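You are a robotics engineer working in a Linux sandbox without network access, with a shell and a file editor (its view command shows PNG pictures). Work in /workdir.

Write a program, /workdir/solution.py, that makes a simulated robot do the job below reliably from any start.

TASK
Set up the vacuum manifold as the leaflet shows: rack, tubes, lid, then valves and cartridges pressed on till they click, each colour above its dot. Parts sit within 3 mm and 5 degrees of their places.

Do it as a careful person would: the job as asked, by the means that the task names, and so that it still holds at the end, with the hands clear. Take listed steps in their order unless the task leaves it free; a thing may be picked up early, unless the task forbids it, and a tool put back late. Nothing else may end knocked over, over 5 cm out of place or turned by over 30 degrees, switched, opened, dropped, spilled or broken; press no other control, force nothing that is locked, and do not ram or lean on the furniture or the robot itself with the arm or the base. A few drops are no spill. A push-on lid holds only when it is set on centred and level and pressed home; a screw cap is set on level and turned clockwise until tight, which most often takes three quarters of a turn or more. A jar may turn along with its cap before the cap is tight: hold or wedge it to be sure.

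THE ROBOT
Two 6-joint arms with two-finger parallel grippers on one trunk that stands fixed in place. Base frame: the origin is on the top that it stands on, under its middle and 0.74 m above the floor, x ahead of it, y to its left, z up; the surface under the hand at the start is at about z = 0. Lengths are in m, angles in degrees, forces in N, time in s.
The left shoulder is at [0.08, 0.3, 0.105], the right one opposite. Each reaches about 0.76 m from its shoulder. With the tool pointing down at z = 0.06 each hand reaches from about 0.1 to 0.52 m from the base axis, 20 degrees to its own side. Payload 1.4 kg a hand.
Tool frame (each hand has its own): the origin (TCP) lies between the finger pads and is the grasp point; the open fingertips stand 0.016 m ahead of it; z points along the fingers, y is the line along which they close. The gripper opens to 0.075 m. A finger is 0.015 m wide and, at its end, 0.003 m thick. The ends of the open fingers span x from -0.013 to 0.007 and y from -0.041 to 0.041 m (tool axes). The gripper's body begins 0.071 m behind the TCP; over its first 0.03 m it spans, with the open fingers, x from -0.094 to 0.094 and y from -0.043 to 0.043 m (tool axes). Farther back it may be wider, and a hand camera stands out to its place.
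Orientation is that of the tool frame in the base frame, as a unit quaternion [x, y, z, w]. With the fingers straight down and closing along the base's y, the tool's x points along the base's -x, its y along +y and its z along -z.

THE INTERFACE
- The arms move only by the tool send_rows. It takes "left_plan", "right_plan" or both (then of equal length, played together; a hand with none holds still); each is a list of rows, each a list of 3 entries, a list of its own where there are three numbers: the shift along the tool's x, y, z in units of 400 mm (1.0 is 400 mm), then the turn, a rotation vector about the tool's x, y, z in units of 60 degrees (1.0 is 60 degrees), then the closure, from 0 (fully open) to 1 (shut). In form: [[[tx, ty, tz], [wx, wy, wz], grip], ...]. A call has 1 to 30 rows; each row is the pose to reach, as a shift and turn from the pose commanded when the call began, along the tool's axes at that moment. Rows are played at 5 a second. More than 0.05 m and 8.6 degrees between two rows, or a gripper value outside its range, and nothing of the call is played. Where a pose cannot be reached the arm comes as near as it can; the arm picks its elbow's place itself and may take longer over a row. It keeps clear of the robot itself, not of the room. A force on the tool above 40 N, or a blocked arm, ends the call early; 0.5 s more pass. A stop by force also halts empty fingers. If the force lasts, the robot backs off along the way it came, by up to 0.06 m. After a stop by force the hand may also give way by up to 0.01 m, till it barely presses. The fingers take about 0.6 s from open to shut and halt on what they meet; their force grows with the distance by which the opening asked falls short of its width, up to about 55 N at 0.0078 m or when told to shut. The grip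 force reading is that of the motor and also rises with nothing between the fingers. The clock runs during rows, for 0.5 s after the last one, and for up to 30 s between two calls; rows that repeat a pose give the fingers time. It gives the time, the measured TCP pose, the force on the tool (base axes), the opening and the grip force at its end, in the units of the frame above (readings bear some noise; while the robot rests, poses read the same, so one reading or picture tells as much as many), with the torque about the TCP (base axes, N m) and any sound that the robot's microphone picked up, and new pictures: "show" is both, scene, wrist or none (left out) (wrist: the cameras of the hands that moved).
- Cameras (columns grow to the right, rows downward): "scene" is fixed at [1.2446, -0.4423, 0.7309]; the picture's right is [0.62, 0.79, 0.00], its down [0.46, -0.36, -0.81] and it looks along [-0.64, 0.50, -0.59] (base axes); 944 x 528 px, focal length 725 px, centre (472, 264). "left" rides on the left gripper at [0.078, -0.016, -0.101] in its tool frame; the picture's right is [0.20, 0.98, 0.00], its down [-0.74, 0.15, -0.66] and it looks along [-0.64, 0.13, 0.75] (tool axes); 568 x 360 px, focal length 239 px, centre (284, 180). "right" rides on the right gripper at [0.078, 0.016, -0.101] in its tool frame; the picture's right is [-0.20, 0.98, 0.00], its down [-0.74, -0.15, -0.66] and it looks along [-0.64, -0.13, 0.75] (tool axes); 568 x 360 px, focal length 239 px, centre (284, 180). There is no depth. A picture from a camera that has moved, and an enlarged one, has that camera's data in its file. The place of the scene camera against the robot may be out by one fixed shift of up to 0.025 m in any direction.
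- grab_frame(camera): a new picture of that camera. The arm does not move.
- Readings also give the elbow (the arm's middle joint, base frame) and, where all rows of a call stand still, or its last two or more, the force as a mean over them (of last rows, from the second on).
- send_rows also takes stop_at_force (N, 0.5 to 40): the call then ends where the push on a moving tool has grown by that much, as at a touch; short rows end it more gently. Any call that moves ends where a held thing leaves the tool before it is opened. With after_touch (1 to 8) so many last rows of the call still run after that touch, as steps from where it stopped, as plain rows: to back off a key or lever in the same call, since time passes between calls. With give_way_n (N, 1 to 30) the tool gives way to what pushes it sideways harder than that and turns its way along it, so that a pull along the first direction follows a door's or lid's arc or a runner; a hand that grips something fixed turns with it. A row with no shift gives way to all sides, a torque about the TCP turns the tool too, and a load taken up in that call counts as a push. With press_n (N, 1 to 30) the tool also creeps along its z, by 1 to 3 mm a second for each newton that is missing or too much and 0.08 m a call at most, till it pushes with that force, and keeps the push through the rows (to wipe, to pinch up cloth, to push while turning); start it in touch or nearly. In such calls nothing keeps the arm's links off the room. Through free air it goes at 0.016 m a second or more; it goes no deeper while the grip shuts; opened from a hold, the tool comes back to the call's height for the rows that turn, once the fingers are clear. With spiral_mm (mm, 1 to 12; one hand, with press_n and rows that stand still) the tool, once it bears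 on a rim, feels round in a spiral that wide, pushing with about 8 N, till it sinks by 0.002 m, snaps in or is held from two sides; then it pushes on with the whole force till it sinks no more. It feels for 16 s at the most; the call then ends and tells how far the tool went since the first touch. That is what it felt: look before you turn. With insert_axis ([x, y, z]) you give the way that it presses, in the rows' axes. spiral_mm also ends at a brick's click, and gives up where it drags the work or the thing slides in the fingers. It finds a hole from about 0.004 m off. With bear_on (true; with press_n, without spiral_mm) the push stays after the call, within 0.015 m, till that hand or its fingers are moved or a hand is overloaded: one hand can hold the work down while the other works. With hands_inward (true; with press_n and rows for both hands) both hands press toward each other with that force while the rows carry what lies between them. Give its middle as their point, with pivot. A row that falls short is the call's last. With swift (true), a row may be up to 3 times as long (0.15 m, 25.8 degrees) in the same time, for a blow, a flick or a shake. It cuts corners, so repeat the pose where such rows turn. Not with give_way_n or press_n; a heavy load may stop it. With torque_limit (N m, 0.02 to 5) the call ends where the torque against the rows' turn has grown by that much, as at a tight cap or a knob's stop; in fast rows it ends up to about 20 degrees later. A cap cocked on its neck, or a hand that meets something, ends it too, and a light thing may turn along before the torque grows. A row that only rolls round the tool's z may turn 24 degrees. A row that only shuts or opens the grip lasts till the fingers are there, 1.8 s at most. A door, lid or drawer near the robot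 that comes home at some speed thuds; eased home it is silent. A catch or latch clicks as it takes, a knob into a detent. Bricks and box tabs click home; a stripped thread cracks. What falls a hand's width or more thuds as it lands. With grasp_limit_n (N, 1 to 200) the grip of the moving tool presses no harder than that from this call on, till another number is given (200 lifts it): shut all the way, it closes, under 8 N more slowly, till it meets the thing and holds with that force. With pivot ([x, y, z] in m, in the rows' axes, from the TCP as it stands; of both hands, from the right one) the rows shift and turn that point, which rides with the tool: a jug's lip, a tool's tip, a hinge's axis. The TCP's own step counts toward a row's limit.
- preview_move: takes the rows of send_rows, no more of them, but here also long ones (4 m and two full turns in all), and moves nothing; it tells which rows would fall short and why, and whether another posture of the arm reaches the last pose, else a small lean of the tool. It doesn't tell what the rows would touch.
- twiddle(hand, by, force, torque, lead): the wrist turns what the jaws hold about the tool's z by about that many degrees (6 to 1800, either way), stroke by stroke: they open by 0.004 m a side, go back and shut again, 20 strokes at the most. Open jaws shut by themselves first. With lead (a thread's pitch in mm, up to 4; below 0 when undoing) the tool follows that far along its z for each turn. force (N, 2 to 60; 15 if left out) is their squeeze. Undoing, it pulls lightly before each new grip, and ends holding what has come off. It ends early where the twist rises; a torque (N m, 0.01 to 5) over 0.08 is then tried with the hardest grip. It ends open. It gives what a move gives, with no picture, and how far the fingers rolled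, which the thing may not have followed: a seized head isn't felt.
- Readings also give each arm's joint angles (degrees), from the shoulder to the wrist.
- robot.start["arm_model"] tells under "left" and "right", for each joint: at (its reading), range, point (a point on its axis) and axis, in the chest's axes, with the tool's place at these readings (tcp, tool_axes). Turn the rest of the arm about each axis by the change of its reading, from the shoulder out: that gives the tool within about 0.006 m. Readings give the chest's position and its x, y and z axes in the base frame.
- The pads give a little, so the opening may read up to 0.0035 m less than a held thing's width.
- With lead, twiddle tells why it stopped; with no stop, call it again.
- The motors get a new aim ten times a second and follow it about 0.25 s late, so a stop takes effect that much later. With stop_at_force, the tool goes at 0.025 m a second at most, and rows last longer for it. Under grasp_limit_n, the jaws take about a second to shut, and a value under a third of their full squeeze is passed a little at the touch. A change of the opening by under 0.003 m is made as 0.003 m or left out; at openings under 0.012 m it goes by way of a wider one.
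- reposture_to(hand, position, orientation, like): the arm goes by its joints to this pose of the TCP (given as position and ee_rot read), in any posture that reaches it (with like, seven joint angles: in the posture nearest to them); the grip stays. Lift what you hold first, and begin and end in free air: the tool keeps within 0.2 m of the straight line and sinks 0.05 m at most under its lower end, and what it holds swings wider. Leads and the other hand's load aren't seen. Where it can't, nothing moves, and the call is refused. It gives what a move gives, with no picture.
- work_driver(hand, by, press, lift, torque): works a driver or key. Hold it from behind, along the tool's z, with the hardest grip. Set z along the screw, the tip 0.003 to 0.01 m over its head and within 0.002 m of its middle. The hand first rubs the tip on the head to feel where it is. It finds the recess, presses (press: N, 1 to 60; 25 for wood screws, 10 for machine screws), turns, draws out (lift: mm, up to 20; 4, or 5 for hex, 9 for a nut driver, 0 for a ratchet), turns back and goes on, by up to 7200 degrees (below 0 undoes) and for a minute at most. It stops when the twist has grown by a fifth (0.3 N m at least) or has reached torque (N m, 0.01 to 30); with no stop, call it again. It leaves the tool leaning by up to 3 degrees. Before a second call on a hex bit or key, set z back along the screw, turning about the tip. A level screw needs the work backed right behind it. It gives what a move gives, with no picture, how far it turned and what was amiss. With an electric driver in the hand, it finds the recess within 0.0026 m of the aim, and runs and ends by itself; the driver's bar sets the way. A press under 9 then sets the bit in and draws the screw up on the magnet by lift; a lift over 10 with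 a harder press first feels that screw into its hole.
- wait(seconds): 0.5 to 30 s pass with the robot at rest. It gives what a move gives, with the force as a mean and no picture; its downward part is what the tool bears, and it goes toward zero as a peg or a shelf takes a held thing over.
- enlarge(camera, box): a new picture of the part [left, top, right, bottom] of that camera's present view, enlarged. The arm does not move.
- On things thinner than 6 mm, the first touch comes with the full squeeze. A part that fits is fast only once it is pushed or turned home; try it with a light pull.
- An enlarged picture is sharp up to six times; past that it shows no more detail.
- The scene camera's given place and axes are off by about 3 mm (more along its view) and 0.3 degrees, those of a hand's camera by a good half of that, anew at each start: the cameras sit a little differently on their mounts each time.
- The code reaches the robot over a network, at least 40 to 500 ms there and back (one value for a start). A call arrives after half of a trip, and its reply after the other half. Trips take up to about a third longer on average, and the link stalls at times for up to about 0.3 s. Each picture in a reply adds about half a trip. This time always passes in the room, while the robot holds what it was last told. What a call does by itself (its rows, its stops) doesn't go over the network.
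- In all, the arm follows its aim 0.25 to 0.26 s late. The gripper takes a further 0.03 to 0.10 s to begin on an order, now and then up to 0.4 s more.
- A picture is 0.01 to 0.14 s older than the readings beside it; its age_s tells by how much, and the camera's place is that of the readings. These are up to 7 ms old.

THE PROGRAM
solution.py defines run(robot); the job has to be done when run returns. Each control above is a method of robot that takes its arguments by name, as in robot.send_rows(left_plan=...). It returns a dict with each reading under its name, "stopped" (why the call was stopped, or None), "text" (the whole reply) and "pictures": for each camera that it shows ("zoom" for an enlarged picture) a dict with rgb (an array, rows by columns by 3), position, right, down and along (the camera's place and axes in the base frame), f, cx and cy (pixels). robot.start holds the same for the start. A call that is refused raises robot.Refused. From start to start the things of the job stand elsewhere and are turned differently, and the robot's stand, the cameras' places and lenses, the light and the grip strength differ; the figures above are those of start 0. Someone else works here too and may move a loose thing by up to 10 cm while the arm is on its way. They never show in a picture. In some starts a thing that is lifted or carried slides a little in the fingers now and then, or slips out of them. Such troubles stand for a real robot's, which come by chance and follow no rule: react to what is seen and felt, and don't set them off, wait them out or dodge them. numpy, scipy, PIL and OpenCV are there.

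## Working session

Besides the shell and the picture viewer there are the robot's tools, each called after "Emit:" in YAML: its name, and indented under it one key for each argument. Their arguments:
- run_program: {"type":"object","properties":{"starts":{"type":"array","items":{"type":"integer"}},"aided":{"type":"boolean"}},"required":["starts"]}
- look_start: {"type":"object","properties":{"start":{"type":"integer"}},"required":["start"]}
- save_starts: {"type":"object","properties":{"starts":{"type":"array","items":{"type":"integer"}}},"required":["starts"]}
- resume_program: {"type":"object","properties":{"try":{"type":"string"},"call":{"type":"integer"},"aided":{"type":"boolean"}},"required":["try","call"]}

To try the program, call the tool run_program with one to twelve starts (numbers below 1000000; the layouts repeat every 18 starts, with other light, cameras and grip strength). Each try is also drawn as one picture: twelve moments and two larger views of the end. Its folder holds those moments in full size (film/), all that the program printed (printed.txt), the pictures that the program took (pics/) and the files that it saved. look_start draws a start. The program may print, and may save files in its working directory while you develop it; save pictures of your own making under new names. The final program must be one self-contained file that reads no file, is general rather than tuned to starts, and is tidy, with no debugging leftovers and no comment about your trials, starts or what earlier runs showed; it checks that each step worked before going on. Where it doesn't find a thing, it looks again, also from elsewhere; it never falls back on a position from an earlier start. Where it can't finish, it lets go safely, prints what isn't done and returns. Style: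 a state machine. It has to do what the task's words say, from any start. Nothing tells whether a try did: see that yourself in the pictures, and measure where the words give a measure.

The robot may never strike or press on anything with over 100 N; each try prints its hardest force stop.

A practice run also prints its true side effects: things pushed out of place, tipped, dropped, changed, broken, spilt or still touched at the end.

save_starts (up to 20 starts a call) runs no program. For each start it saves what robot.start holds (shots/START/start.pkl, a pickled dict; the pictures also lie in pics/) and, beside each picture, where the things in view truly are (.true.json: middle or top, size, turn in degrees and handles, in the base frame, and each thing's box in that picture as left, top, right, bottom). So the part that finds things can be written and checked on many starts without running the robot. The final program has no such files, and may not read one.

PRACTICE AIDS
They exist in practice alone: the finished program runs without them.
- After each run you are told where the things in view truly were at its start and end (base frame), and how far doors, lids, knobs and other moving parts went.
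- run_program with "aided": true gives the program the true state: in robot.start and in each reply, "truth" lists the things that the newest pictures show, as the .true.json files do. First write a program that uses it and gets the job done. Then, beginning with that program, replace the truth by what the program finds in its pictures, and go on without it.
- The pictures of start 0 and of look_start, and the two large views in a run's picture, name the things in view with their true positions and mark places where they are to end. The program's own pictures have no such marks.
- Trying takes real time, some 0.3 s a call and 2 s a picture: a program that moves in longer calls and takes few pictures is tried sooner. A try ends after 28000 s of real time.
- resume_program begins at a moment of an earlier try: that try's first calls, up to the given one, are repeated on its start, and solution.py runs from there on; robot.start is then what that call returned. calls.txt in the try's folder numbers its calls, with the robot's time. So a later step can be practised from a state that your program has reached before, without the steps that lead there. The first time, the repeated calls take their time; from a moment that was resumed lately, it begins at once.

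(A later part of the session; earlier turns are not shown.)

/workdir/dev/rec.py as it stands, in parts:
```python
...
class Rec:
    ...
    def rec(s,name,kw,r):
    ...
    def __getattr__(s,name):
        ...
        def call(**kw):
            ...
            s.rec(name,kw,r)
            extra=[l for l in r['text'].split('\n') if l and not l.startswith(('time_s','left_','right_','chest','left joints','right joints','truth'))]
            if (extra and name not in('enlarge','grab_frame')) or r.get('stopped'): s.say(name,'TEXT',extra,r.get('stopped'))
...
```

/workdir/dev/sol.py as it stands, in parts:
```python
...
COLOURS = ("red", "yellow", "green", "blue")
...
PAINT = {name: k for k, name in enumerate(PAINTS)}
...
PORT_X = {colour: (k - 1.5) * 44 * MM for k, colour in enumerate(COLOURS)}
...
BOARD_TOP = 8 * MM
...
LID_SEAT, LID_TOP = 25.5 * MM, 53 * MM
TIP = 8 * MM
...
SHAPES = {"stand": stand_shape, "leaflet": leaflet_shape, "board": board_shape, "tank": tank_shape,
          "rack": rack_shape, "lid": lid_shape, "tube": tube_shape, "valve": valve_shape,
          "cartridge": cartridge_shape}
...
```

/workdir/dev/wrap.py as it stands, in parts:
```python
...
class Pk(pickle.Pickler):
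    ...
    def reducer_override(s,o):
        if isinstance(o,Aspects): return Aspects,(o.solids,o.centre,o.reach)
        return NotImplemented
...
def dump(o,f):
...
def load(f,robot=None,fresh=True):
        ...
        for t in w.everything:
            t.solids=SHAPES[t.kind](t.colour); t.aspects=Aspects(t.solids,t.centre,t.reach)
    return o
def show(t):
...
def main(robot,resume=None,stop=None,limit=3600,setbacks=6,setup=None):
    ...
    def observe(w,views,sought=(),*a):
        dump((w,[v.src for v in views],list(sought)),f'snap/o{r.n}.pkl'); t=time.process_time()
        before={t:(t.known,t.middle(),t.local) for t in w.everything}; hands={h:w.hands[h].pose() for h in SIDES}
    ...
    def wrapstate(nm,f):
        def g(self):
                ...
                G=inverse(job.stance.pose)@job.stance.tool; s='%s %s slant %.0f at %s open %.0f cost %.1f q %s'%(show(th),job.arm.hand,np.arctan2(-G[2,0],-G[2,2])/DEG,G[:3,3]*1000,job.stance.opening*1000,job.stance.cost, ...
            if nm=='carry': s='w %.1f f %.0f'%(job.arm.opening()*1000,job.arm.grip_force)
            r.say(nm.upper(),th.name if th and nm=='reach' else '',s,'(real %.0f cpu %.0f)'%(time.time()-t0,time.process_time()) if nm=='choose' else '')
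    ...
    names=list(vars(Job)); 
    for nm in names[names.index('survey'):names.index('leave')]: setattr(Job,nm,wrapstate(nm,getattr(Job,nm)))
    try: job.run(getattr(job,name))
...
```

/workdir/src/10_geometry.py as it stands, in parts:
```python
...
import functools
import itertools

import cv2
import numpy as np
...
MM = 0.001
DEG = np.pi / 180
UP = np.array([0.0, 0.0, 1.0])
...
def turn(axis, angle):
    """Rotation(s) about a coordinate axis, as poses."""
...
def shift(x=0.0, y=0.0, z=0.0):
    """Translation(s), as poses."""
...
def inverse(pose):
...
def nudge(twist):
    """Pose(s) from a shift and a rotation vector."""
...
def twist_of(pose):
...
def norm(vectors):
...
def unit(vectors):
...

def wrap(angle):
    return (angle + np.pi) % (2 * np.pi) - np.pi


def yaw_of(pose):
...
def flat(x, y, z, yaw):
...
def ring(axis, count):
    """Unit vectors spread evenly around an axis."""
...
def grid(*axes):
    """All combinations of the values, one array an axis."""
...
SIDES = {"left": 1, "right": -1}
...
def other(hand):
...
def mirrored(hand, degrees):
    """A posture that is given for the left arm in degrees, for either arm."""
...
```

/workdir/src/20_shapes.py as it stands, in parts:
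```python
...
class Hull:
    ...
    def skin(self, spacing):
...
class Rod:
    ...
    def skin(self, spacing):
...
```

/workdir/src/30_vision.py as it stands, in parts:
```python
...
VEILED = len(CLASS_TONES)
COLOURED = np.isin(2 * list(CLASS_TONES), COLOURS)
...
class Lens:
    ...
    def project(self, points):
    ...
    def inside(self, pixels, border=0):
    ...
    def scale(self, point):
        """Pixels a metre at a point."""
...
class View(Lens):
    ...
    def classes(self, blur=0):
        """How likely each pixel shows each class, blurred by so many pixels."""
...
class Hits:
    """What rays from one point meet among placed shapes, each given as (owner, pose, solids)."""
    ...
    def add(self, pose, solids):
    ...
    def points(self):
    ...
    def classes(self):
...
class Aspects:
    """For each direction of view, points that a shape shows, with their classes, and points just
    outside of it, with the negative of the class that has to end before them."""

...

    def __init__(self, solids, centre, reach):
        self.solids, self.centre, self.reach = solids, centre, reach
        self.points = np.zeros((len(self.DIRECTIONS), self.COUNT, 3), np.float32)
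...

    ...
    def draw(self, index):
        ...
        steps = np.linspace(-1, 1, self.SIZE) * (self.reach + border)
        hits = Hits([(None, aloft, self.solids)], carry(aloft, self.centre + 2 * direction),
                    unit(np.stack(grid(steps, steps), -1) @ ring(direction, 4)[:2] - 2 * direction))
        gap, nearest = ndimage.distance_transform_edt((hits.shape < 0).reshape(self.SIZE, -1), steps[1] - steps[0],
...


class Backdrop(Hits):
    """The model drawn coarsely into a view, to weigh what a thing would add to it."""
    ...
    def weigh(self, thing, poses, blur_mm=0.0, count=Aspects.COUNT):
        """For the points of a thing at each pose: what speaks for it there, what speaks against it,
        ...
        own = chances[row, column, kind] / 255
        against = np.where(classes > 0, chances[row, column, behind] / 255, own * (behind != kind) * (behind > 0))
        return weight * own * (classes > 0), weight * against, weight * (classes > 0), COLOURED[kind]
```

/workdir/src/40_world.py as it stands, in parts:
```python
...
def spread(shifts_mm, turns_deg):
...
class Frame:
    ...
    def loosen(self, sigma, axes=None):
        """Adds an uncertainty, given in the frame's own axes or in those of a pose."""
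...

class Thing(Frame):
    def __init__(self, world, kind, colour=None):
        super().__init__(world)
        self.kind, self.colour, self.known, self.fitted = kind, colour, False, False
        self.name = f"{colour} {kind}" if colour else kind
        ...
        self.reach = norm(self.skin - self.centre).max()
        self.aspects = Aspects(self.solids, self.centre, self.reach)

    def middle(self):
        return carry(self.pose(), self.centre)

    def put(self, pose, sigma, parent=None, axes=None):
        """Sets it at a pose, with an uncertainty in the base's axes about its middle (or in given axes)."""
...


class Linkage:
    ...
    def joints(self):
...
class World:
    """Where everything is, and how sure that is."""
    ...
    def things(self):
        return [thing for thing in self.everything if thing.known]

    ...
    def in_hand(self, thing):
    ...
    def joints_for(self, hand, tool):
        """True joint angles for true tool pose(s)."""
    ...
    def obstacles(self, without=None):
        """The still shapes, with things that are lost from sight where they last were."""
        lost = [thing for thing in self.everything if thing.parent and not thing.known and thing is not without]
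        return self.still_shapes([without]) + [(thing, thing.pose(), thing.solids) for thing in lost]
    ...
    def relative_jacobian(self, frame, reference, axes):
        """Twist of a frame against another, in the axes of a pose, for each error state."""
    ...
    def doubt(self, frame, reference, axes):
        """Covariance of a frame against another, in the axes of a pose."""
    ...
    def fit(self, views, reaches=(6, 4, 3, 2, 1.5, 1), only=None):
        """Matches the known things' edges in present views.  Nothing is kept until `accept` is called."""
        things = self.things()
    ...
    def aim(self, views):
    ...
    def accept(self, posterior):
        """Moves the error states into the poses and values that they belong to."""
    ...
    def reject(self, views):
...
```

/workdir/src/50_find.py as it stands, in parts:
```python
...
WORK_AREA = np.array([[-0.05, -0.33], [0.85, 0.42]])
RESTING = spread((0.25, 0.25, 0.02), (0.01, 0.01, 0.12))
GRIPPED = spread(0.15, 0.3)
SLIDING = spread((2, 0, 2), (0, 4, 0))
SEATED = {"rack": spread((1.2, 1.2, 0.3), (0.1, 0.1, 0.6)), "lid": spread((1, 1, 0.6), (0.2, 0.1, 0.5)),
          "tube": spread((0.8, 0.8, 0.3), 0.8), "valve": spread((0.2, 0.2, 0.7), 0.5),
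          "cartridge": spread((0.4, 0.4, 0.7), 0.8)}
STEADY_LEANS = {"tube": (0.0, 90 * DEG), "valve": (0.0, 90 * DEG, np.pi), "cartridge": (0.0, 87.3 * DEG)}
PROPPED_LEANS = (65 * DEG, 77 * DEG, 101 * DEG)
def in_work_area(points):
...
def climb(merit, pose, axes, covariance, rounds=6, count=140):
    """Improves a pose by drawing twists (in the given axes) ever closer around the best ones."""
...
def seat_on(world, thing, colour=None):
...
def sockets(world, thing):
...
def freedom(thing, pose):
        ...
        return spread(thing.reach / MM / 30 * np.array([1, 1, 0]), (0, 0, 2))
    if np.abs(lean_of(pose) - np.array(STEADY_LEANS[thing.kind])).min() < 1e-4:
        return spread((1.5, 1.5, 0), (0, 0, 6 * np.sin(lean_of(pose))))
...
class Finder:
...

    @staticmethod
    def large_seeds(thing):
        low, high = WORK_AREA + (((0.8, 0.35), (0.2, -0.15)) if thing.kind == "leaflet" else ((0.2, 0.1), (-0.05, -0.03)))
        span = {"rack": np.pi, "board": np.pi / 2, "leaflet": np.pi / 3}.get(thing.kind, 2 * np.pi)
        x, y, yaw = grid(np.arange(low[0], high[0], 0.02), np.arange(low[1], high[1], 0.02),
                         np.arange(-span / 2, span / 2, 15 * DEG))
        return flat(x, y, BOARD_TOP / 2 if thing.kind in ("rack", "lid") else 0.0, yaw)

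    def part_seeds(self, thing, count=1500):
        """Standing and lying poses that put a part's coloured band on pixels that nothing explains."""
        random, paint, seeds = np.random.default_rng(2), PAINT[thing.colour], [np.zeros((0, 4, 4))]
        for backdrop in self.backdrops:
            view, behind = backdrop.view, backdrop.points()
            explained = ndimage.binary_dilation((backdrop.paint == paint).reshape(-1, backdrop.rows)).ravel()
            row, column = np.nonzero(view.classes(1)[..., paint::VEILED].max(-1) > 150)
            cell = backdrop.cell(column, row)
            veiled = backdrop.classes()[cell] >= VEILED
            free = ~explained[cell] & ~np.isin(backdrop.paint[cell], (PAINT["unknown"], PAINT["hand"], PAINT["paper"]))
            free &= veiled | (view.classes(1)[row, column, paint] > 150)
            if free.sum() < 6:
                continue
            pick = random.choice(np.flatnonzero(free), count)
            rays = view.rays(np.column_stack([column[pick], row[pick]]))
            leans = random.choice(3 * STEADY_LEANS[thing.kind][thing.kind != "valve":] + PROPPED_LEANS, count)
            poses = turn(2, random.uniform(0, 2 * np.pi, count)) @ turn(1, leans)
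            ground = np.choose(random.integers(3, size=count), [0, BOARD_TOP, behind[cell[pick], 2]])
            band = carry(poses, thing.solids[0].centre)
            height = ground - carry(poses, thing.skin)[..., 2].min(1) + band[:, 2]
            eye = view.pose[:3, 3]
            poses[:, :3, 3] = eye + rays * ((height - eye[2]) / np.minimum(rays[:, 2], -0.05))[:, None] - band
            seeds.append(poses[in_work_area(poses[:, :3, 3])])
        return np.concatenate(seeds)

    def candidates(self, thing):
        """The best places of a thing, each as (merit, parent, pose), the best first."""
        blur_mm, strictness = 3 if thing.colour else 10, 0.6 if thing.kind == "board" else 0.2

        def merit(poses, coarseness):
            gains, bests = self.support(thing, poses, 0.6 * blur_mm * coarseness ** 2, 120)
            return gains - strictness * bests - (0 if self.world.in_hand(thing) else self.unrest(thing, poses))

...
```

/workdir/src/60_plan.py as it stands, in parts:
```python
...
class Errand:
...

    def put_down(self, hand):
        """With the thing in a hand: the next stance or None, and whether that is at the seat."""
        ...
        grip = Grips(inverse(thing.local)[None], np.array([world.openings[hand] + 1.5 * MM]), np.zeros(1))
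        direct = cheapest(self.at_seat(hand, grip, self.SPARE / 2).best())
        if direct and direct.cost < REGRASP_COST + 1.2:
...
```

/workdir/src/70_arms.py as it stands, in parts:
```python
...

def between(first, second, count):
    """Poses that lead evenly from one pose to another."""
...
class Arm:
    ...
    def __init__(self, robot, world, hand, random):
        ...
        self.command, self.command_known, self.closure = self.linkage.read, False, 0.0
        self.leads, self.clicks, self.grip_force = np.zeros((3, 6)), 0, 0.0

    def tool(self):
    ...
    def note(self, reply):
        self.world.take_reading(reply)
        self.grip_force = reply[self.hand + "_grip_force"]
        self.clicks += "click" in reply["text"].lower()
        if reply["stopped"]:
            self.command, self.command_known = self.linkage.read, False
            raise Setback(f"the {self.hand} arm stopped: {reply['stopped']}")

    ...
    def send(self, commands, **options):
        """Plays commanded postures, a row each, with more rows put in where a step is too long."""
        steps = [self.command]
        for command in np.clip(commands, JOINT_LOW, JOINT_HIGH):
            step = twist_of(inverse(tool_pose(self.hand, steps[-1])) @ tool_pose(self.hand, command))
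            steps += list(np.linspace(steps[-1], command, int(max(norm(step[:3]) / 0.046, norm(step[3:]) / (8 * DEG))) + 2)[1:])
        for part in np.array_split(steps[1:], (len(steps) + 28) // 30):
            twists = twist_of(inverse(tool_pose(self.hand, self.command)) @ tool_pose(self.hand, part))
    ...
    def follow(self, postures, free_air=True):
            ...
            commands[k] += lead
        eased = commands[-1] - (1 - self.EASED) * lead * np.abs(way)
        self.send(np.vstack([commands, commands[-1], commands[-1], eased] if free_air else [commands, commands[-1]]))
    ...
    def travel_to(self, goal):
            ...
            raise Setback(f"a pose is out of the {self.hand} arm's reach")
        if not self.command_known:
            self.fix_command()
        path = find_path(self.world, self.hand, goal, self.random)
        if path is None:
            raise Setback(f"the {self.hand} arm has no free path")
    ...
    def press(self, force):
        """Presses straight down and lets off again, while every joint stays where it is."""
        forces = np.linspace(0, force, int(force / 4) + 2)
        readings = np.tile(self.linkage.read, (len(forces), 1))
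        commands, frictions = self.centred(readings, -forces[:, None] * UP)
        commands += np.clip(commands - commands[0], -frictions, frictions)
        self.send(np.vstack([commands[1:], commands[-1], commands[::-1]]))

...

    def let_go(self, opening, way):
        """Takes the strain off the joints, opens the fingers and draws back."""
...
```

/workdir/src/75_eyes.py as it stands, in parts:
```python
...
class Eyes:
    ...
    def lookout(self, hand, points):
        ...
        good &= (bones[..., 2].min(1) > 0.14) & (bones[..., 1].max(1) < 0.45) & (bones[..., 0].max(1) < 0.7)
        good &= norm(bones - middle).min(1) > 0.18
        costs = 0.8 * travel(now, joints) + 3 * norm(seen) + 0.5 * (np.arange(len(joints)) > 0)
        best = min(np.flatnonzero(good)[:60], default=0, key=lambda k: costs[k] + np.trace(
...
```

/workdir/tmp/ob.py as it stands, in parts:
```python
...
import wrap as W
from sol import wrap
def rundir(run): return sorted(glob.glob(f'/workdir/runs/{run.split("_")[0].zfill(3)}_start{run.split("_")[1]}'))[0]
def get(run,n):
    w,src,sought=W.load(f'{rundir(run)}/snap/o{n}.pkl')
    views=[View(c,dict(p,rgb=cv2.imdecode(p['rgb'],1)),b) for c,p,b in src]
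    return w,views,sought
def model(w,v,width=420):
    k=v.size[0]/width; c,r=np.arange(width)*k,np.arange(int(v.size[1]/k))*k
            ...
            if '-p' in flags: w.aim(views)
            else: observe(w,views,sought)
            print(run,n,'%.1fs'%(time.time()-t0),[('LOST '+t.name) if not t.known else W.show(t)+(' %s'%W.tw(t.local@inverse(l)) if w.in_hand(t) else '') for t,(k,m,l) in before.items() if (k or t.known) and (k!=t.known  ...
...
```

```bash
cd /workdir; python3 - <<'E'
def sub(p,a,b,n=1):
    s=open(p).read(); assert a in s,(p,a); open(p,'w').write(s.replace(a,b))
p='src/30_vision.py'
sub(p,'''    """For each direction of view, points that a shape shows, with their classes, and points just
    outside of it, with the negative of the class that has to end before them."""''','''    """For each direction of view, points that a group of shapes shows, with their classes, and points
    just outside of it, with the negative of the class that has to end before them."""''')
sub(p,'''    def __init__(self, solids, centre, reach):
        self.solids, self.centre, self.reach = solids, centre, reach''','''    def __init__(self, shapes, centre, reach):
        self.shapes, self.centre, self.reach = shapes, centre, reach''')
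sub(p,'''        hits = Hits([(None, aloft, self.solids)], carry(aloft, self.centre + 2 * direction),
''','''        shapes = [(owner, aloft @ pose, solids) for owner, pose, solids in self.shapes]
        hits = Hits(shapes, carry(aloft, self.centre + 2 * direction),
''')
sub(p,'''own * (behind != kind) * (behind > 0))''','''own * (behind != kind) * ((behind > 0) | COLOURED[kind]))''')
p='src/40_world.py'
sub(p,'''class Thing(Frame):
''','''class Thing(Frame):
    """A thing of the job.  Its `sureness` is the evidence so far that it isn't the other way round."""

''')
sub(p,"self.kind, self.colour, self.known, self.fitted = kind, colour, False, False","self.kind, self.colour, self.known, self.fitted, self.sureness = kind, colour, False, False, 0.0")
sub(p,'''        self.aspects = Aspects(self.solids, self.centre, self.reach)

    def middle(self):
        return carry(self.pose(), self.centre)
''','''        self.aspects = Aspects([(self, np.eye(4), self.solids)], self.centre, self.reach)

    def middle(self):
        return carry(self.pose(), self.centre)

    def lineage(self):
        """The thing, what it sits on, and so on."""
        return [self] + (self.parent.lineage() if isinstance(self.parent, Thing) else [])

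    def family(self):
        """The thing and all that sits on it."""
        return [thing for thing in self.world.everything if self in thing.lineage() and (thing.known or thing is self)]

    def regroup(self):
        """From now on the thing is searched for together with what sits on it."""
        shapes = [(thing, inverse(self.pose()) @ thing.pose(), thing.solids) for thing in self.family()]
        self.aspects = Aspects(shapes, self.centre, self.reach)
''')
sub(p,"return [thing for thing in self.everything if thing.known]","return [thing for thing in self.everything if all(link.known for link in thing.lineage())]")
sub(p,'''        lost = [thing for thing in self.everything if thing.parent and not thing.known and thing is not without]''','''        lost = [thing for thing in self.everything if thing.parent and thing not in self.things() + [without]]''')
sub(p,'''        """Matches the known things' edges in present views.  Nothing is kept until `accept` is called."""''','''        """Matches the known things' edges in present views, and tallies them by view and thing.
        Nothing is kept until `accept` is called."""''')

p='src/50_find.py'; s=open(p).read()
i=s.index("    @staticmethod\n    def large_seeds")
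s=s[:i]+'''    @staticmethod
    def large_seeds(thing):
        low, high = WORK_AREA + (((0.8, 0.35), (0.2, -0.15)) if thing.kind == "leaflet" else ((0.2, 0.1), (-0.05, -0.03)))
        span = {"rack": np.pi, "board": np.pi / 2, "leaflet": np.pi / 3}.get(thing.kind, 2 * np.pi)
        x, y, yaw = grid(np.arange(low[0], high[0], 0.02), np.arange(low[1], high[1], 0.02),
                         np.arange(-span / 2, span / 2, 15 * DEG))
        return flat(x, y, BOARD_TOP / 2 if thing.kind in ("rack", "lid") else 0.0, yaw)

    def part_seeds(self, thing, count=1500):
        """Standing and lying poses that put a part's coloured band on pixels that nothing explains."""
        random, paint, seeds = np.random.default_rng(2), PAINT[thing.colour], [np.zeros((0, 4, 4))]
        for backdrop in self.backdrops:
            view, behind = backdrop.view, backdrop.points()
            explained = ndimage.binary_dilation((backdrop.paint == paint).reshape(-1, backdrop.rows)).ravel()
            row, column = np.nonzero(view.classes(1)[..., paint::VEILED].max(-1) > 150)
            cell = backdrop.cell(column, row)
            veiled = backdrop.classes()[cell] >= VEILED
            free = ~explained[cell] & ~np.isin(backdrop.paint[cell], (PAINT["unknown"], PAINT["hand"], PAINT["paper"]))
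            free &= (veiled | (view.classes(1)[row, column, paint] > 150)) & (backdrop.rays[cell, 2] < -0.2)
            if free.sum() < 6:
                continue
            pick = random.choice(np.flatnonzero(free), count)
            rays = view.rays(np.column_stack([column[pick], row[pick]]))
            leans = random.choice(3 * STEADY_LEANS[thing.kind][thing.kind != "valve":] + PROPPED_LEANS, count)
            poses = turn(2, random.uniform(0, 2 * np.pi, count)) @ turn(1, leans)
            ground = np.choose(random.integers(3, size=count), [0, BOARD_TOP, behind[cell[pick], 2]])
            band = carry(poses, thing.solids[0].centre)
            height = ground - carry(poses, thing.skin)[..., 2].min(1) + band[:, 2]
            eye = view.pose[:3, 3]
            poses[:, :3, 3] = eye + rays * ((height - eye[2]) / rays[:, 2])[:, None] - band
            seeds.append(poses[in_work_area(poses[:, :3, 3])])
        return np.concatenate(seeds)

    def candidates(self, thing, radius):
        """The best places of a thing within a radius of its last one, as (merit, parent, pose), the best first."""
        blur_mm, strictness = 3 if thing.colour else 10, 0.6 if thing.kind == "board" else 0.2
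        last, held = thing.pose(), self.world.in_hand(thing)

        def near(poses):
            return norm((carry(poses, thing.centre) - carry(last, thing.centre))[..., :2]) < radius

        def merit(poses, coarseness):
            gains, bests = self.support(thing, poses, 0.6 * blur_mm * coarseness ** 2, 120)
            if held:
                slips = twist_of(inverse(thing.parent.pose()) @ poses @ inverse(thing.local)) / (SLIDING + GRIPPED)
                return gains - strictness * bests - 0.03 * norm(slips)
            return gains - strictness * bests - self.unrest(thing, poses)

        if held:
            value, pose = climb(merit, last, thing.parent.pose(), np.diag((3 * SLIDING) ** 2), 8, 300)
            return [(value, thing.parent, pose)]
        found = []
        for holder, pose in (socket for socket in sockets(self.world, thing) if near(socket[1])):
            (gain,), (shown,) = self.support(thing, pose[None])
            found.append((1.3 * gain - 0.2 * shown, holder, pose))
        seeds = self.part_seeds(thing) if thing.colour else self.large_seeds(thing)
        seeds = seeds[near(seeds)]
        if len(seeds):
            seeds = seeds[np.argsort(-self.support(thing, seeds, blur_mm, 45)[0])[:500]]
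            seeds = seeds[np.argsort(-merit(seeds, 1.0))]
        if thing.parent is self.world.bench:
            seeds = np.concatenate([last[None], seeds])
        for _ in range(5):
            if not len(seeds):
                break
            sigma = 2.2 * freedom(thing, seeds[0])
            value, pose = climb(merit, seeds[0], shift(*carry(seeds[0], thing.centre)), np.diag(sigma ** 2))
            found.append((value * (0.85 if sigma.all() else 1), self.world.bench, pose))
            ends = carry(seeds, thing.centre + thing.reach * np.array([[-1], [1]]) * (UP if thing.colour else (1, 0, 0)))
            seeds = seeds[norm((ends - ends[0]) * (1, 1, 5)).max(1) > 0.7 * thing.reach]
        return sorted(found, key=lambda entry: -entry[0])

    def try_out(self, thing, parent, pose):
        """Fits a thing from a pose on.  Gives the filter's result and a merit, which is zero for a poor fit."""
        if parent is self.world.bench:
            thing.put(pose, 1.5 * freedom(thing, pose) + spread(0.15, 0.4 if thing.colour else 0.02))
        elif isinstance(parent, Thing):
            thing.put(pose, SEATED[thing.kind], parent, pose)
        else:
            thing.put(pose, SLIDING + GRIPPED, parent, parent.pose())
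        reaches = (2.5, 1.5, 1, 1) if thing.colour else (7, 5, 3, 2, 1.5, 1)
        posterior, tally = self.world.fit(self.views, reaches, thing.family())
        (gain,), (shown,) = self.support(thing, thing.pose()[None])
        fitting, count = edge_counts(tally.values(), thing.family())
        good = gain > max(0.2, 0.3 * shown) and fitting > (0.4 * count + 2 if thing.colour else 0.5 * count + 12)
        return posterior, gain * (0.5 + fitting / (count + 4)) * good

    def find(self, thing, radius):
        """Puts a thing into the model if it is found; else it stays as it was."""
        world, candidates, merits = self.world, self.candidates(thing, radius), []
        before, last = (thing.parent, thing.local, world.covariance.copy()), thing.pose()
        for value, parent, pose in candidates[:3]:
            if value > max(0.04, 0.7 * candidates[0][0]):
                merits.append(self.try_out(thing, parent, pose)[1] * value)
                world.reject(self.views)
        (thing.parent, thing.local, world.covariance), thing.known = before, False
        if max(merits, default=0) > 0:
            world.accept(self.try_out(thing, *candidates[np.argmax(merits)][1:])[0])
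            same, turned = (norm(carry(pose, thing.skin) - carry(last, thing.skin)) for pose in both_ways(thing))
            thing.sureness *= np.sign((turned - same).mean()) * (min(same.mean(), turned.mean()) < 30 * MM)

    def include(self, thing):
        for backdrop, member in itertools.product(self.backdrops, thing.family()):
            backdrop.add(member.pose(), member.solids)

    def agreement(self, thing):
        """The share of a known thing that has its colours in the views; near one if little of it shows."""
        pro, _, shown = self.evidence(thing, thing.pose()[None])[:, 1 if thing.colour else 0:, 0].sum(1)
        return (pro + 0.15) / (shown + 0.15)


def edge_counts(tallies, things):
    """How many edges of some things fit, and how many there are."""
    return sum((tally[thing] for tally in tallies for thing in things if thing in tally), np.zeros(2))


def edge_share(tallies, things):
    """The share of edges that fit; a fair one if there are few."""
    fitting, count = edge_counts(tallies, things)
    return (fitting + 20) / (count + 27)


def both_ways(thing):
    """A thing's pose, and the one with its ends swapped that looks much the same."""
    swap = shift(z=2 * thing.solids[0].centre[2]) @ turn(1, np.pi) if thing.colour else turn(2, np.pi)
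    return thing.pose(), thing.pose() @ swap


def weigh_both_ways(world, views, thing):
    """Adds what the views say about which way round a thing is, and turns it if they speak for that."""
    poses, middle = both_ways(thing), thing.middle()
    for view in (view for view in views if carry(inverse(view.pose), middle)[2] > 0.08):
        steps = np.linspace(-1.3, 1.3, 64) * thing.reach * view.scale(middle)
        pixels = np.rint(view.project(middle) + np.stack(grid(steps, steps), -1)).astype(int)
        pixels = pixels[view.inside(pixels)]
        others = [shape for shape in world.shapes(view.camera) if shape[0] is not thing]
        for sign, pose in zip((1, -1), poses):
            kinds = Hits(others + [(thing, pose, thing.solids)], view.pose[:3, 3], view.rays(pixels)).classes()
            chances = view.classes()[pixels[:, 1], pixels[:, 0], kinds] / 255
            thing.sureness += sign * chances.sum() * min(steps[1] - steps[0], 2) ** 2 / 4
    if thing.sureness < 0:
        thing.put(poses[1], freedom(thing, poses[1]) / 2)
        thing.sureness *= -1


def pull_in(world, views, things):
    """Where a hand's camera is too far off for matching edges, sets the error states by a coarse search."""
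    wanted, anchor = {}, world.bench
    for view in views:
        camera, axes = world.cameras[view.camera], shift(*carry(view.pose, 0.25 * UP))
        if camera in wanted or view.camera == "scene":
            wanted.setdefault(camera, inverse(view.pose) @ anchor.pose())
            continue
        backdrop = Backdrop(view, [shape for shape in world.shapes(view.camera) if shape[0] not in things])
        shown = [thing for thing in things if backdrop.weigh(thing, thing.pose()[None])[2].sum() > 0.15]
        covariance = 2 * world.doubt(things[0], camera, axes) + np.diag(spread(2, 0.3) ** 2)

        def merit(moves, coarseness):
            weighed = [backdrop.weigh(thing, moves @ thing.pose(), 12 * coarseness ** 2, 100) for thing in shown]
            twists = twist_of(inverse(axes) @ moves @ axes)
            surprise = (twists @ np.linalg.inv(covariance) * twists).sum(1)
            return sum((pro - against).sum(1) for pro, against, _, _ in weighed) - 0.015 * surprise

        value, move = climb(merit, np.eye(4), axes, covariance, 8, 300)
        better = value > 1.15 * merit(np.eye(4)[None], 0.0)[0] + 0.2
        wanted[camera] = inverse(view.pose) @ (move if better else np.eye(4)) @ anchor.pose()
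    jacobian = np.vstack([world.relative_jacobian(things[0], camera, np.eye(4)) for camera in wanted])
    noise = np.diag(np.tile(spread(0.2, 0.03) ** 2, len(wanted)))
    gain = world.covariance @ jacobian.T @ np.linalg.inv(jacobian @ world.covariance @ jacobian.T + noise)
    first = inverse(anchor.pose()) @ things[0].pose()
    for _ in range(3):
        moves = np.array([camera.pose() @ seen @ first @ inverse(things[0].pose()) for camera, seen in wanted.items()])
        world.error += gain @ twist_of(moves).ravel()


def track(world, views):
    """Fits the known things to views, but for views from a hand that won't fit at all."""
    landmarks = [thing for thing in world.things() if not world.in_hand(thing) and thing is not world.leaflet]
    world.reject(views)
    if landmarks and views:
        pull_in(world, views, landmarks)
    posterior, tally = world.fit(views)
    sound = [view for view in views if view.camera == "scene" or edge_share([tally[view]], landmarks) > 0.4]
    return (posterior, tally) if sound == views else track(world, sound)


def observe(world, views, sought=(), radius=NEARBY):
    """Brings the model up to date with present views.  Sought things are searched for anew, and so is any
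    loose thing that isn't where it was; one that is plainly gone becomes unknown.  Gives the things found."""
    for thing in world.things():
        if world.in_hand(thing):
            thing.loosen(SLIDING / 4, thing.parent.pose())
        elif thing.parent is world.bench:
            thing.loosen(RESTING, shift(*thing.middle()))
    posterior, tally = track(world, views)
    finder = Finder(world, list(tally))
    agreement = {thing: finder.agreement(thing) for thing in world.things()}
    doubted = [thing for thing in world.things() if thing in sought or not thing.fitted and (
        agreement[thing] < 0.5 or edge_share(tally.values(), thing.family()) < 0.45)]
    for thing in doubted:
        thing.known = False
    world.accept(track(world, views)[0] if doubted else posterior)
    world.aim(views)
    missing, found = [thing for thing in world.everything if thing in sought or thing in doubted], []
    finder = Finder(world, views) if missing else None
    for thing in missing:
        finder.find(thing, radius if thing in sought else NEARBY)
        found += [thing] * thing.known
        thing.known = thing.known or agreement.get(thing, 0) > 0.4 or world.in_hand(thing)
        if thing.known:
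            finder.include(thing)
    for thing in world.things():
        if thing.kind in ("tank", "lid", "valve") and thing.parent is world.bench and thing.sureness < SURE:
            weigh_both_ways(world, views, thing)
    return found
'''
s=s.replace('''RESTING =''','''NEARBY, ANYWHERE = 0.14, 2.0
SURE = 150.0
RESTING =''',1)
s=s.replace("min() < 1e-4:","min() < 1.2 * DEG:")
open(p,'w').write(s)

p='src/70_arms.py'
sub(p,'''        self.leads, self.clicks, self.grip_force = np.zeros((3, 6)), 0, 0.0
''','''        self.leads, self.clicked, self.trail = np.zeros((3, 6)), False, None
''')
sub(p,'''        self.grip_force = reply[self.hand + "_grip_force"]
        self.clicks += "click" in reply["text"].lower()
''','''        sounds = re.findall("snap|click|pop", str(reply.get("heard")))
        self.clicked = sounds[-1] != "pop" if sounds else self.clicked
''')
sub(p,'''            steps += list(np.linspace(steps[-1], command, int(max(norm(step[:3]) / 0.046, norm(step[3:]) / (8 * DEG))) + 2)[1:])
''','''            length = max(norm(step[:3]) / 0.046, norm(step[3:]) / (8 * DEG)) / (3 if options.get("swift") else 1)
            steps += list(np.linspace(steps[-1], command, int(length) + 2)[1:])
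''')
sub(p,'''        steps = [self.command]
''','''        if not self.command_known:
            self.fix_command()
        steps = [self.command]
''')
sub(p,'''        if not self.command_known:
            self.fix_command()
        path =''','''        path =''')
sub(p,'''        eased = commands''','''        self.trail = np.vstack([linkage.joints(), postures])
        eased = commands''')
sub(p,'''        """Presses straight down and lets off again, while every joint stays where it is."""
        forces = np.linspace(0, force, int(force / 4) + 2)
''','''        """Gives a short, firm push straight down, while every joint stays where it is."""
        forces = np.append(np.arange(0, min(force, 20), 4.5), force)
''')
sub(p,"self.send(np.vstack([commands[1:], commands[-1], commands[::-1]]))","self.send(np.vstack([commands[1], commands[1:], commands[-2::-1]]), swift=True)")
sub(p,'''    def let_go(self''','''    def back_off(self):
        """Goes a little way back along the last move."""
        trail = self.trail[travel(self.trail, self.linkage.joints()).argmin()::-1]
        self.follow(trail[:1 + np.count_nonzero(np.cumsum(travel(trail[:-1], trail[1:])) < 0.08)], free_air=False)

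    def let_go(self''')
sub(p,'''def between(''','''class Stopped(Setback):
    """The robot stopped a move of an arm."""

    def __init__(self, arm, reason):
        super().__init__(f"the {arm.hand} arm {reason}")
        self.arm = arm


def between(''')
sub(p,'''Setback(f"the {self.hand} arm stopped: {reply['stopped']}")''','''Stopped(self, reply["stopped"])''')
sub('src/10_geometry.py',"import itertools\n","import itertools\nimport re\n")
p='src/75_eyes.py'
sub(p,'''        good &= norm(bones - middle).min(1) > 0.18
''','''        good &= (norm(bones - middle).min(1) > 0.18) & (cameras[:, 2, 3] - middle[2] > 0.3 * norm(seen))
''')
E
cat > src/80_task.py <<'E'


# ---------------------------------------------------------------------------------------------
# The job, as a state machine: each state does one step, checks it, and names the next state
# ---------------------------------------------------------------------------------------------

PARKED = (15, -35, 105, 70, 0, 0)
OVERVIEWS = ((0, -20, 115, 68, 43, -98), (17, -2, 89, 69, 51, -73), (-6, -11, 47, 71, 11, 105),
             (-1, 31, 50, 55, 43, 109), (-55, -25, 124, 41, -37, 70))
MOUTHS = {"rack": (112 * MM,), "tube": (56 * MM, 16 * MM), "lid": (LID_SEAT,), "valve": (TIP,), "cartridge": (TIP,)}
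TOLERANCES = {"rack": spread((1, 1, 3), (1.2, 1.2, 0.5)), "tube": spread((1.3, 1.3, 3), (2, 2, 8)),
              "lid": spread((1, 1, 3), (1.2, 1.2, 0.5)), "valve": spread((0.6, 0.6, 2.5), (1.5, 1.5, 8)),
              "cartridge": spread((0.6, 0.6, 2.5), (1.5, 1.5, 8))}
SQUEEZE = {"tube": 30}
PUSHES = (FULL_PUSH - 1, FULL_PUSH + 2)


class Job:
    MOST_PICKS, MOST_SEARCHES, MOST_SETBACKS = 16, 9, 40

    def __init__(self, robot):
        self.robot, self.world, self.random = robot, World(robot.start), np.random.default_rng(0)
        self.eyes = Eyes(robot, self.world, self.random)
        self.arms = {hand: Arm(robot, self.world, hand, self.random) for hand in SIDES}
        self.thing, self.arm = self.world.rack, self.arms["left"]
        self.errand = self.stance = self.stopped = None
        self.tries = collections.Counter()

    def run(self, state):
        while state:
            try:
                state = state()
            except (Setback, self.robot.Refused) as setback:
                print(f"Setback: {setback}")
                self.stopped = setback.arm if isinstance(setback, Stopped) else None
                state = self.recover if self.count("setbacks") < self.MOST_SETBACKS + 8 else None
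        undone = [thing.name for thing in self.order() if not thing.fitted]
        print("Not in place: " + ", ".join(undone) if undone else "The manifold is set up.")

    # Helpers

    def count(self, *key):
        self.tries[key] += 1
        return self.tries[key]

    def giving_up(self):
        return self.tries["setbacks", ] >= self.MOST_SETBACKS

    def order(self):
        """The things in the leaflet's order; of a kind the farthest comes first, so that none is in the way."""
        world = self.world
        colours = sorted(COLOURS, key=lambda colour: -norm(carry(world.tank.pose(), (PORT_X[colour], 0, 0))))
        tubes, valves, cartridges = ([world.parts[kind, colour] for colour in colours] for kind in ("tube",) + PUSH_FITS)
        return [world.rack] + tubes + [world.lid] + valves + cartridges

    def missing(self):
        """What has to be looked for: things that aren't known, and the tank while it may be the other way round."""
        world = self.world
        return [thing for thing in [world.tank] + self.order() + [world.stand, world.leaflet]
                if not thing.known or thing is world.tank and thing.sureness < SURE / 3]

    def park(self, hand):
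        if travel(self.world.arms[hand].joints(), mirrored(hand, PARKED)) > 0.05:
            self.arms[hand].travel_to(mirrored(hand, PARKED))

    def go(self, hand, goal):
        """Takes an arm to a posture; the other arm makes way if it has to."""
        if not arms_apart(self.world, hand, np.linspace(self.world.arms[hand].joints(), goal, 20)).all():
            self.park(other(hand))
        self.arms[hand].travel_to(goal)

    def watch(self, hand, points):
        """Takes an idle arm to where its camera shows some points."""
        goal = self.eyes.lookout(hand, points)
        if travel(self.world.arms[hand].joints(), goal) > 0.01:
            self.arms[hand].travel_to(goal)

    def seat_pose(self):
        """Where the present thing has to get, turned about its axis as it is now if that is free."""
        holder, seat = seat_on(self.world, self.thing)
        spin = yaw_of(inverse(holder.pose()) @ self.thing.pose())
        return holder.pose() @ seat @ turn(2, {"lid": 0, "rack": np.pi * np.round(spin / np.pi)}.get(self.thing.kind, spin))

    def tool_over_seat(self, height):
        return self.seat_pose() @ shift(z=height) @ inverse(self.thing.local)

    def height_over_seat(self):
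        return (inverse(self.seat_pose()) @ self.thing.pose())[2, 3]

    def holding(self):
        return self.arm.held() and self.arm.opening() > max(self.stance.width - 6 * MM, 1.2 * MM)

    def check_grip(self):
        if not self.holding():
            raise Setback(f"the {self.thing.name} isn't in the fingers")

    def expect_jostling(self):
        """What the present thing touches on its way in may shift a little."""
        for holder in seat_on(self.world, self.thing)[0].lineage():
            holder.loosen(SEATED.get(holder.kind, 6 * RESTING))

    def look_at_work(self, sought=()):
        """Looks at the present thing with all three cameras."""
        thing, hand = self.thing, self.arm.hand
        focus = thing.middle() - (0.02 if thing.kind in PUSH_FITS else 0.05) * UP
        span = 0.26 if thing.kind in PUSH_FITS else 0.42
        views = [self.eyes.whole(hand)] + [self.eyes.close_up(camera, focus, span) for camera in ("scene", other(hand))]
        return observe(self.world, views, sought)

    def look_around(self, sought):
        """Looks at the whole bench, with each hand's camera from where it is."""
        half = (0.22, 0.58)[self.count("looks around") % 2]
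        views = [self.eyes.whole(camera) for camera in self.world.cameras] + [self.eyes.close_up("scene", (half, 0.07, 0.03), 0.7)]
        observe(self.world, views, sought, ANYWHERE)

    # States

    def survey(self):
        """Looks over the bench from several sides, which also shows how the arms and cameras are off."""
        world, overview = self.world, self.tries["overviews", ]
        if overview == len(OVERVIEWS):
            return self.choose
        for hand, arm in self.arms.items():
            arm.travel_to(mirrored(hand, OVERVIEWS[overview]))
        if not world.things():
            observe(world, [self.eyes.whole("scene")], [world.stand], ANYWHERE)
        self.look_around([thing for thing in world.everything if not thing.known])
        self.count("overviews")
        return self.survey

    def choose(self):
        """Takes the next thing in order."""
        world = self.world
        pending = [thing for thing in self.order() if not thing.fitted]
        if self.giving_up():
            return self.leave
        if not pending:
            return self.review
        self.thing = pending[0]
        if any(thing in (self.thing, world.tank) or self.tries["searches", thing] < 2 for thing in self.missing()):
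            return self.search
        self.errand = Errand(world, self.thing, self.random)
        return self.reach

    def search(self):
        """Looks for what is missing, each time from other places."""
        missing = self.missing()
        attempt = [self.count("searches", thing) for thing in missing][0]
        if attempt > self.MOST_SEARCHES and missing[0] in (self.thing, self.world.tank):
            print(f"The {missing[0].name} can't be found.")
            return self.leave
        for hand in self.arm.hand, other(self.arm.hand):
            if attempt % 3:
                self.go(hand, mirrored(hand, OVERVIEWS[(attempt - 1) % len(OVERVIEWS)]))
            else:
                self.watch(hand, missing[0].middle() + 0.04 * ring(UP, 6))
        self.look_around([thing for thing in missing if not thing.known])
        for thing in set(missing) - set(self.missing()):
            self.tries["searches", thing] = 0
        return self.choose

    def reach(self):
        """Brings an open hand close to the thing, and sees whether it still is where it was."""
        thing, world = self.thing, self.world
        if self.count("picks", thing) > self.MOST_PICKS:
            print(f"The {thing.name} can't be put in place.")
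            return self.leave
        stance = self.errand.pick_up(min(0.5 * self.tries["failures", thing], 2))
        if not stance:
            return self.inspect
        self.stance, self.arm = stance, self.arms[stance.hand]
        planned = untwisted(thing, thing.pose())
        if abs(self.arm.opening() - stance.opening) > 1.5 * MM:
            self.arm.set_opening(stance.opening)
        self.go(stance.hand, world.joints_for(stance.hand, shift(*stance.way) @ stance.tool))
        observe(world, [self.eyes.whole(stance.hand), self.eyes.close_up("scene", thing.middle(), 0.2 + 2 * thing.reach)], [thing])
        if not thing.known:
            return self.choose
        moved = untwisted(thing, thing.pose()) @ inverse(planned)
        if thing.kind == "rack" and moved[0, 0] < 0:
            moved = thing.pose() @ turn(2, np.pi) @ inverse(planned)
        self.stance = stance._replace(pose=moved @ stance.pose, tool=moved @ stance.tool)
        return self.grasp if is_near(stance.tool, self.stance.tool, 6 * MM, 6 * DEG) else self.reach

    def inspect(self):
        """No grasp is in reach: takes a closer look at how the thing lies."""
        hand = self.random.choice(list(SIDES))
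        self.park(other(hand))
        self.watch(hand, carry(self.thing.pose(), self.thing.skin[::10]))
        observe(self.world, [self.eyes.close_up(camera, self.thing.middle(), 0.35) for camera in (hand, "scene")], [self.thing])
        return self.choose

    def grasp(self):
        """Closes the fingers on the thing and lifts it."""
        thing, arm, stance = self.thing, self.arm, self.stance
        arm.settle(shift(*stance.way) @ stance.tool, np.zeros(3), spread(2.5, 3), 2)
        arm.glide(stance.tool)
        if arm.settle(stance.tool, np.zeros(3), spread(1.3, 2.5), 2) > 4:
            raise Setback(f"the fingers don't get around the {thing.name}")
        arm.set_opening(0, grasp_limit_n=SQUEEZE.get(thing.kind, 200))
        if abs(arm.opening() - stance.width + 1 * MM) > 3.2 * MM:
            thing.known = False
            raise Setback(f"the fingers missed the {thing.name}")
        off = twist_of(inverse(arm.tool()) @ stance.tool) * (SLIDING > 0)
        unsure = np.sqrt(np.diag(self.world.doubt(thing, arm.frame, arm.tool()))) * (SLIDING > 0)
        thing.put(arm.tool() @ nudge(off) @ inverse(stance.tool) @ stance.pose, np.hypot(unsure, SLIDING / 3) + GRIPPED,
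                  arm.frame, arm.tool())
        arm.clicked, self.tries["carries", ] = False, 0
        arm.glide(shift(z=stance.lift) @ arm.tool())
        self.check_grip()
        return self.carry

    def carry(self):
        """Takes the thing over its seat, or over a free spot from where it can be taken better."""
        thing, arm = self.thing, self.arm
        seat_open = self.count("carries") <= 5 and self.world.tank.known and not self.giving_up()
        stance, at_seat = self.errand.put_down(arm.hand, seat_open)
        if not stance or self.tries["carries", ] > 8:
            return self.set_down
        self.stance = stance
        self.go(arm.hand, self.world.joints_for(arm.hand, shift(z=stance.lift) @ stance.tool))
        self.check_grip()
        return self.align if at_seat else self.lay_down

    def lay_down(self):
        """Lays the thing on the free spot."""
        thing, arm, stance = self.thing, self.arm, self.stance
        observe(self.world, [self.eyes.whole(arm.hand), self.eyes.close_up("scene", thing.middle(), 0.3 + 2 * thing.reach)])
        tool = stance.pose @ inverse(thing.local)
        if not is_near(tool, stance.tool, 4 * MM, 6 * DEG):
            return self.carry
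        arm.glide(shift(z=-3 * MM) @ tool, stride=5 * MM, free_air=False)
        pose = shift(*(thing.middle() - carry(stance.pose, thing.centre))[:2]) @ stance.pose
        thing.put(shift(z=-carry(pose, thing.skin)[:, 2].min()) @ pose, 2 * freedom(thing, pose))
        arm.let_go(stance.opening, stance.way)
        return self.reach if self.world.tank.known and not self.giving_up() else self.choose

    def set_down(self):
        """No planned spot can be reached: lowers the thing on to what is under it."""
        thing, arm = self.thing, self.arm
        tools = shift(z=-np.arange(0, 0.4, 2 * MM)) @ arm.tool()
        postures = self.world.joints_for(arm.hand, tools)
        postures = postures[:1 + np.cumprod(joint_margin(postures[1:]) > 0).sum()]
        gaps = Room(self.world, self.world.obstacles(thing)).clearance(arm.hand, postures, arm.opening(), 0.0, thing)
        arm.glide(tools[np.cumprod(gaps[1:] > GRAZE).sum()], free_air=False)
        thing.put(thing.pose(), spread(5, 10))
        thing.known = False
        arm.let_go(arm.opening() + 14 * MM, 0.03 * unit(UP - arm.tool()[:3, 2]))
        return self.choose

    def align(self):
        """Holds the thing just over the mouth of its seat, by sight."""
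        thing, arm, mouth = self.thing, self.arm, MOUTHS[self.thing.kind][0]
        self.watch(other(arm.hand), carry(self.seat_pose(), np.vstack([ring(UP, 4) * 6 * MM + z * UP for z in (mouth, mouth + 0.025)])))
        for _ in range(2):
            self.look_at_work()
            if not self.world.tank.known:
                raise Setback("the tank is out of sight")
            if not is_near(self.tool_over_seat(ENTRY[thing.kind] - self.stance.lift), self.stance.tool, 8 * MM, 6 * DEG):
                return self.back_out
            arm.settle(self.tool_over_seat(mouth + 6 * MM), thing.local[:3, 3], TOLERANCES[thing.kind], 4)
            self.check_grip()
        return self.press if thing.kind in PUSH_FITS else self.insert

    def insert(self):
        """Lowers the thing into its seat; where it catches on a rim, it feels around for the way in."""
        thing, arm = self.thing, self.arm
        self.expect_jostling()
        lowest = ENTRY[thing.kind] - self.stance.lift
        heights = [mouth - 14 * MM for mouth in MOUTHS[thing.kind] if mouth - 14 * MM > lowest + 5 * MM] + [lowest - 2 * MM]
        for height in heights:
            arm.glide(self.tool_over_seat(height), stride=5 * MM, free_air=False)
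            for radius in (2.5 * MM, 5 * MM, None):
                if self.height_over_seat() < height + 8.5 * MM:
                    break
                if not radius:
                    return self.back_out
                arm.feel_around(self.tool_over_seat(self.height_over_seat() - 12 * MM), thing.pose(), radius,
                                0 if thing.colour else radius / thing.reach)
                arm.glide(self.tool_over_seat(height), stride=5 * MM, free_air=False)
        self.check_grip()
        return self.release

    def press(self):
        """Sets the tip of a push fit into its socket, and presses till it clicks."""
        arm = self.arm
        self.expect_jostling()
        arm.glide(self.tool_over_seat(-2 * MM), stride=4 * MM, free_air=False)
        for force in PUSHES:
            if not 1 * MM < self.height_over_seat() < TIP + 5 * MM or not self.holding():
                break
            if force != PUSHES[0]:
                arm.feel_around(self.tool_over_seat(-6 * MM), self.thing.pose(), 3 * MM, 0.0)
            arm.press(force)
            if arm.clicked:
                return self.release
        return self.back_out

    def back_out(self):
        """The thing didn't go in, or has shifted in the fingers: lifts it for another try."""
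        self.arm.glide(shift(z=max(ENTRY[self.thing.kind] - self.height_over_seat(), 0)) @ self.arm.tool(), free_air=False)
        self.check_grip()
        return self.carry

    def release(self):
        """Lets go of the seated thing."""
        thing, holder, pose = self.thing, seat_on(self.world, self.thing)[0], self.seat_pose()
        thing.put(pose, SEATED[thing.kind], holder, pose)
        thing.fitted = True
        self.arm.let_go(self.stance.opening, self.stance.way)
        return self.verify

    def verify(self):
        """Looks whether the thing sits where it should; if need be, again from elsewhere."""
        thing = self.thing
        if thing not in self.look_at_work([thing]):
            self.watch(self.arm.hand, carry(self.seat_pose(), thing.skin[::10]))
            self.look_at_work([thing])
        thing.fitted = thing.known and is_near(self.seat_pose(), thing.pose(), 4 * MM, 5 * DEG)
        if not thing.fitted:
            raise Setback(f"the {thing.name} doesn't sit in its place")
        thing.put(thing.pose(), SEATED[thing.kind] / 2, seat_on(self.world, thing)[0], thing.pose())
        self.world.tank.regroup()
        return self.choose

    def recover(self):
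        """Gets the hands out of trouble after a setback."""
        thing, arm = self.thing, self.arm
        self.count("failures", thing)
        if self.holding() and arm.clicked:
            return self.release
        if arm.held() and not self.holding():
            thing.put(shift(z=-carry(thing.pose(), thing.skin)[:, 2].min()) @ thing.pose(), spread(5, 10))
            thing.known, thing.sureness = False, 0.0
            return self.choose
        if not arm.held() and arm.closure == 1:
            arm.let_go(self.stance.opening, self.stance.way)
        elif self.stopped:
            self.stopped.back_off()
        return self.carry if arm.held() else self.survey

    def review(self):
        """Looks the finished work over once more."""
        for hand in self.arm.hand, other(self.arm.hand):
            self.go(hand, mirrored(hand, OVERVIEWS[1]))
        on_top = [thing for thing in self.order() if thing.kind in PUSH_FITS]
        observe(self.world, [self.eyes.close_up(camera, self.world.lid.middle() + 0.04 * UP, 0.4) for camera in self.world.cameras], on_top)
        for self.thing in on_top:
            self.thing.fitted = self.thing.known and is_near(self.seat_pose(), self.thing.pose(), 6 * MM, 12 * DEG)
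        return self.leave if all(thing.fitted for thing in on_top) else self.choose

    def leave(self):
        """Takes the hands clear."""
        for hand in self.arm.hand, other(self.arm.hand):
            self.park(hand)


def run(robot):
    job = Job(robot)
    job.run(job.survey)
E
python3 - <<'E'
def sub(p,a,b,n=1):
    s=open(p).read(); assert a in s,(p,a); open(p,'w').write(s.replace(a,b))
sub('/workdir/src/10_geometry.py','''def wrap(angle):
    return (angle + np.pi) % (2 * np.pi) - np.pi
''','''def is_near(first, second, distance, angle):
    off = twist_of(inverse(first) @ second)
    return norm(off[:3]) < distance and norm(off[3:]) < angle
''')
p='/workdir/src/60_plan.py'
sub(p,"def put_down(self, hand):","def put_down(self, hand, seat_open=True):")
sub(p,"direct = cheapest(self.at_seat(hand, grip, self.SPARE / 2).best())","direct = cheapest(self.at_seat(hand, grip, self.SPARE / 2).best()) if seat_open else None")
p='/workdir/dev/wrap.py'
sub(p,"return Aspects,(o.solids,o.centre,o.reach)","return Aspects,([],o.centre,o.reach)")
sub(p,"            t.solids=SHAPES[t.kind](t.colour); t.aspects=Aspects(t.solids,t.centre,t.reach)\n","            t.solids=SHAPES[t.kind](t.colour); t.aspects=Aspects([(t,np.eye(4),t.solids)],t.centre,t.reach); t.__dict__.setdefault('sureness',0.)\n        if w.rack.fitted: w.tank.regroup()\n")
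sub(p,"dump((w,[v.src for v in views],list(sought)),","dump((w,[v.src for v in views],list(sought),*a),")
sub(p,"'w %.1f f %.0f'%(job.arm.opening()*1000,job.arm.grip_force)","'w %.1f'%(job.arm.opening()*1000)")
sub(p,"names.index('leave')]","names.index('leave')+1]")
sub('/workdir/dev/rec.py',"'truth'))]","'truth','stops so far','stopped in'))]")
p='/workdir/tmp/ob.py'
sub(p,"from sol import wrap\n","")
sub(p,"w,src,sought=W.load","w,src,sought,*a=W.load")
sub(p,"    return w,views,sought\n","    w.args=a\n    return w,views,sought\n")
sub(p,"else: observe(w,views,sought)","else: print('found',[t.name for t in observe(w,views,sought,*w.args)],'sure',{t.name:round(t.sureness) for t in w.everything if t.sureness})")
E
cd /workdir; python3 build.py; python3 tmp/ob.py -q 9_17:12,16,28,70 10_14:57,80 9_10:64 9_14:176,326 | cut -c1-600
```

```text
found [] sure {'tank': 195, 'lid': 66, 'red valve': 8, 'yellow valve': 7, 'blue valve': 1}
9_17 12 1.2s ['stand@bench [288.7  19.6  23. ] l0.0 y0.2', 'tank@bench [612.5  45.1  62. ] l0.0 y3.9', 'lid@bench [444.1 298.6  32. ] l2.7 y178.0', 'rack@bench [543.5 172.9  58. ] l0.4 y-0.8', 'leaflet@bench [868.9 262.1 130. ] l0.0 y-6.1', 'red tube@stand [314.4  81.5  58. ] l0.2 y-113.5', 'yellow tube@stand [211.   81.9  58.1] l0.4 y39.1', 'green tube@stand [367.3  82.2  58.1] l0.5 y28.7', 'blue tube@stand [262.6  81.5  58. ] l0.1 y-58.6', 'red cartridge@bench [ 205.4 -128.     8.8] l87.2 y53.0', 'yellow cartridge@stand [262.5  19.7  44.7] l0.1 y-162.9', 'green cartridge@stand [314.6  19.8  
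found ['rack', 'green tube'] sure {'tank': 50, 'lid': 44}
9_17 16 2.9s ['tank@bench [611.1  45.2  62. ] l0.0 y4.0', 'rack@bench [539.4 171.   59.6] l1.5 y-1.0', 'green tube@stand [364.2  82.1  58. ] l0.5 y162.2']
found [] sure {'tank': 98, 'lid': 19, 'yellow valve': 12}
9_17 28 1.4s ['tank@bench [611.7  44.5  62. ] l0.0 y4.0', 'rack@hand [590.6  42.6 175.5] l1.1 y4.2 [0. 0. 0. 0. 0. 0.]']
found ['red tube'] sure {'tank': 11, 'lid': 0, 'blue valve': 71}
9_17 70 1.0s ['tank@bench [612.5  45.6  62. ] l0.0 y4.0', 'red tube@stand [314.8  81.6  57.9] l0.1 y-35.1']
found [] sure {'tank': 9}
10_14 57 0.9s ['blue valve@hand [671.9 -35.2 176.8] l1.8 y-155.2 [-0.4 -0.   0.1  0.   0.1  0. ]']
found [] sure {'tank': 10}
10_14 80 3.4s ['blue valve@hand [666.7 -41.8 156.2] l4.7 y7.1 [ 0.2 -0.  -0.1  0.   0.2 -0. ]']
found [] sure {'tank': 86, 'yellow valve': 40, 'blue valve': 37}
9_10 64 0.6s ['blue tube@hand [612.    0.2 182.9] l0.3 y9.6 [-0.7  0.  -0.3 -0.  -0.1  0. ]']
found ['yellow tube'] sure {'tank': 41, 'red valve': 3, 'yellow valve': 3, 'green valve': 2}
9_14 176 1.8s ['yellow tube@stand [196.6  83.9  58.2] l0.5 y-71.9']
found [] sure {'tank': 58, 'yellow valve': 26, 'blue valve': 7}
9_14 326 3.0s ['lid@tank [605.8 -25.5 123.7] l0.0 y-8.4']
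```

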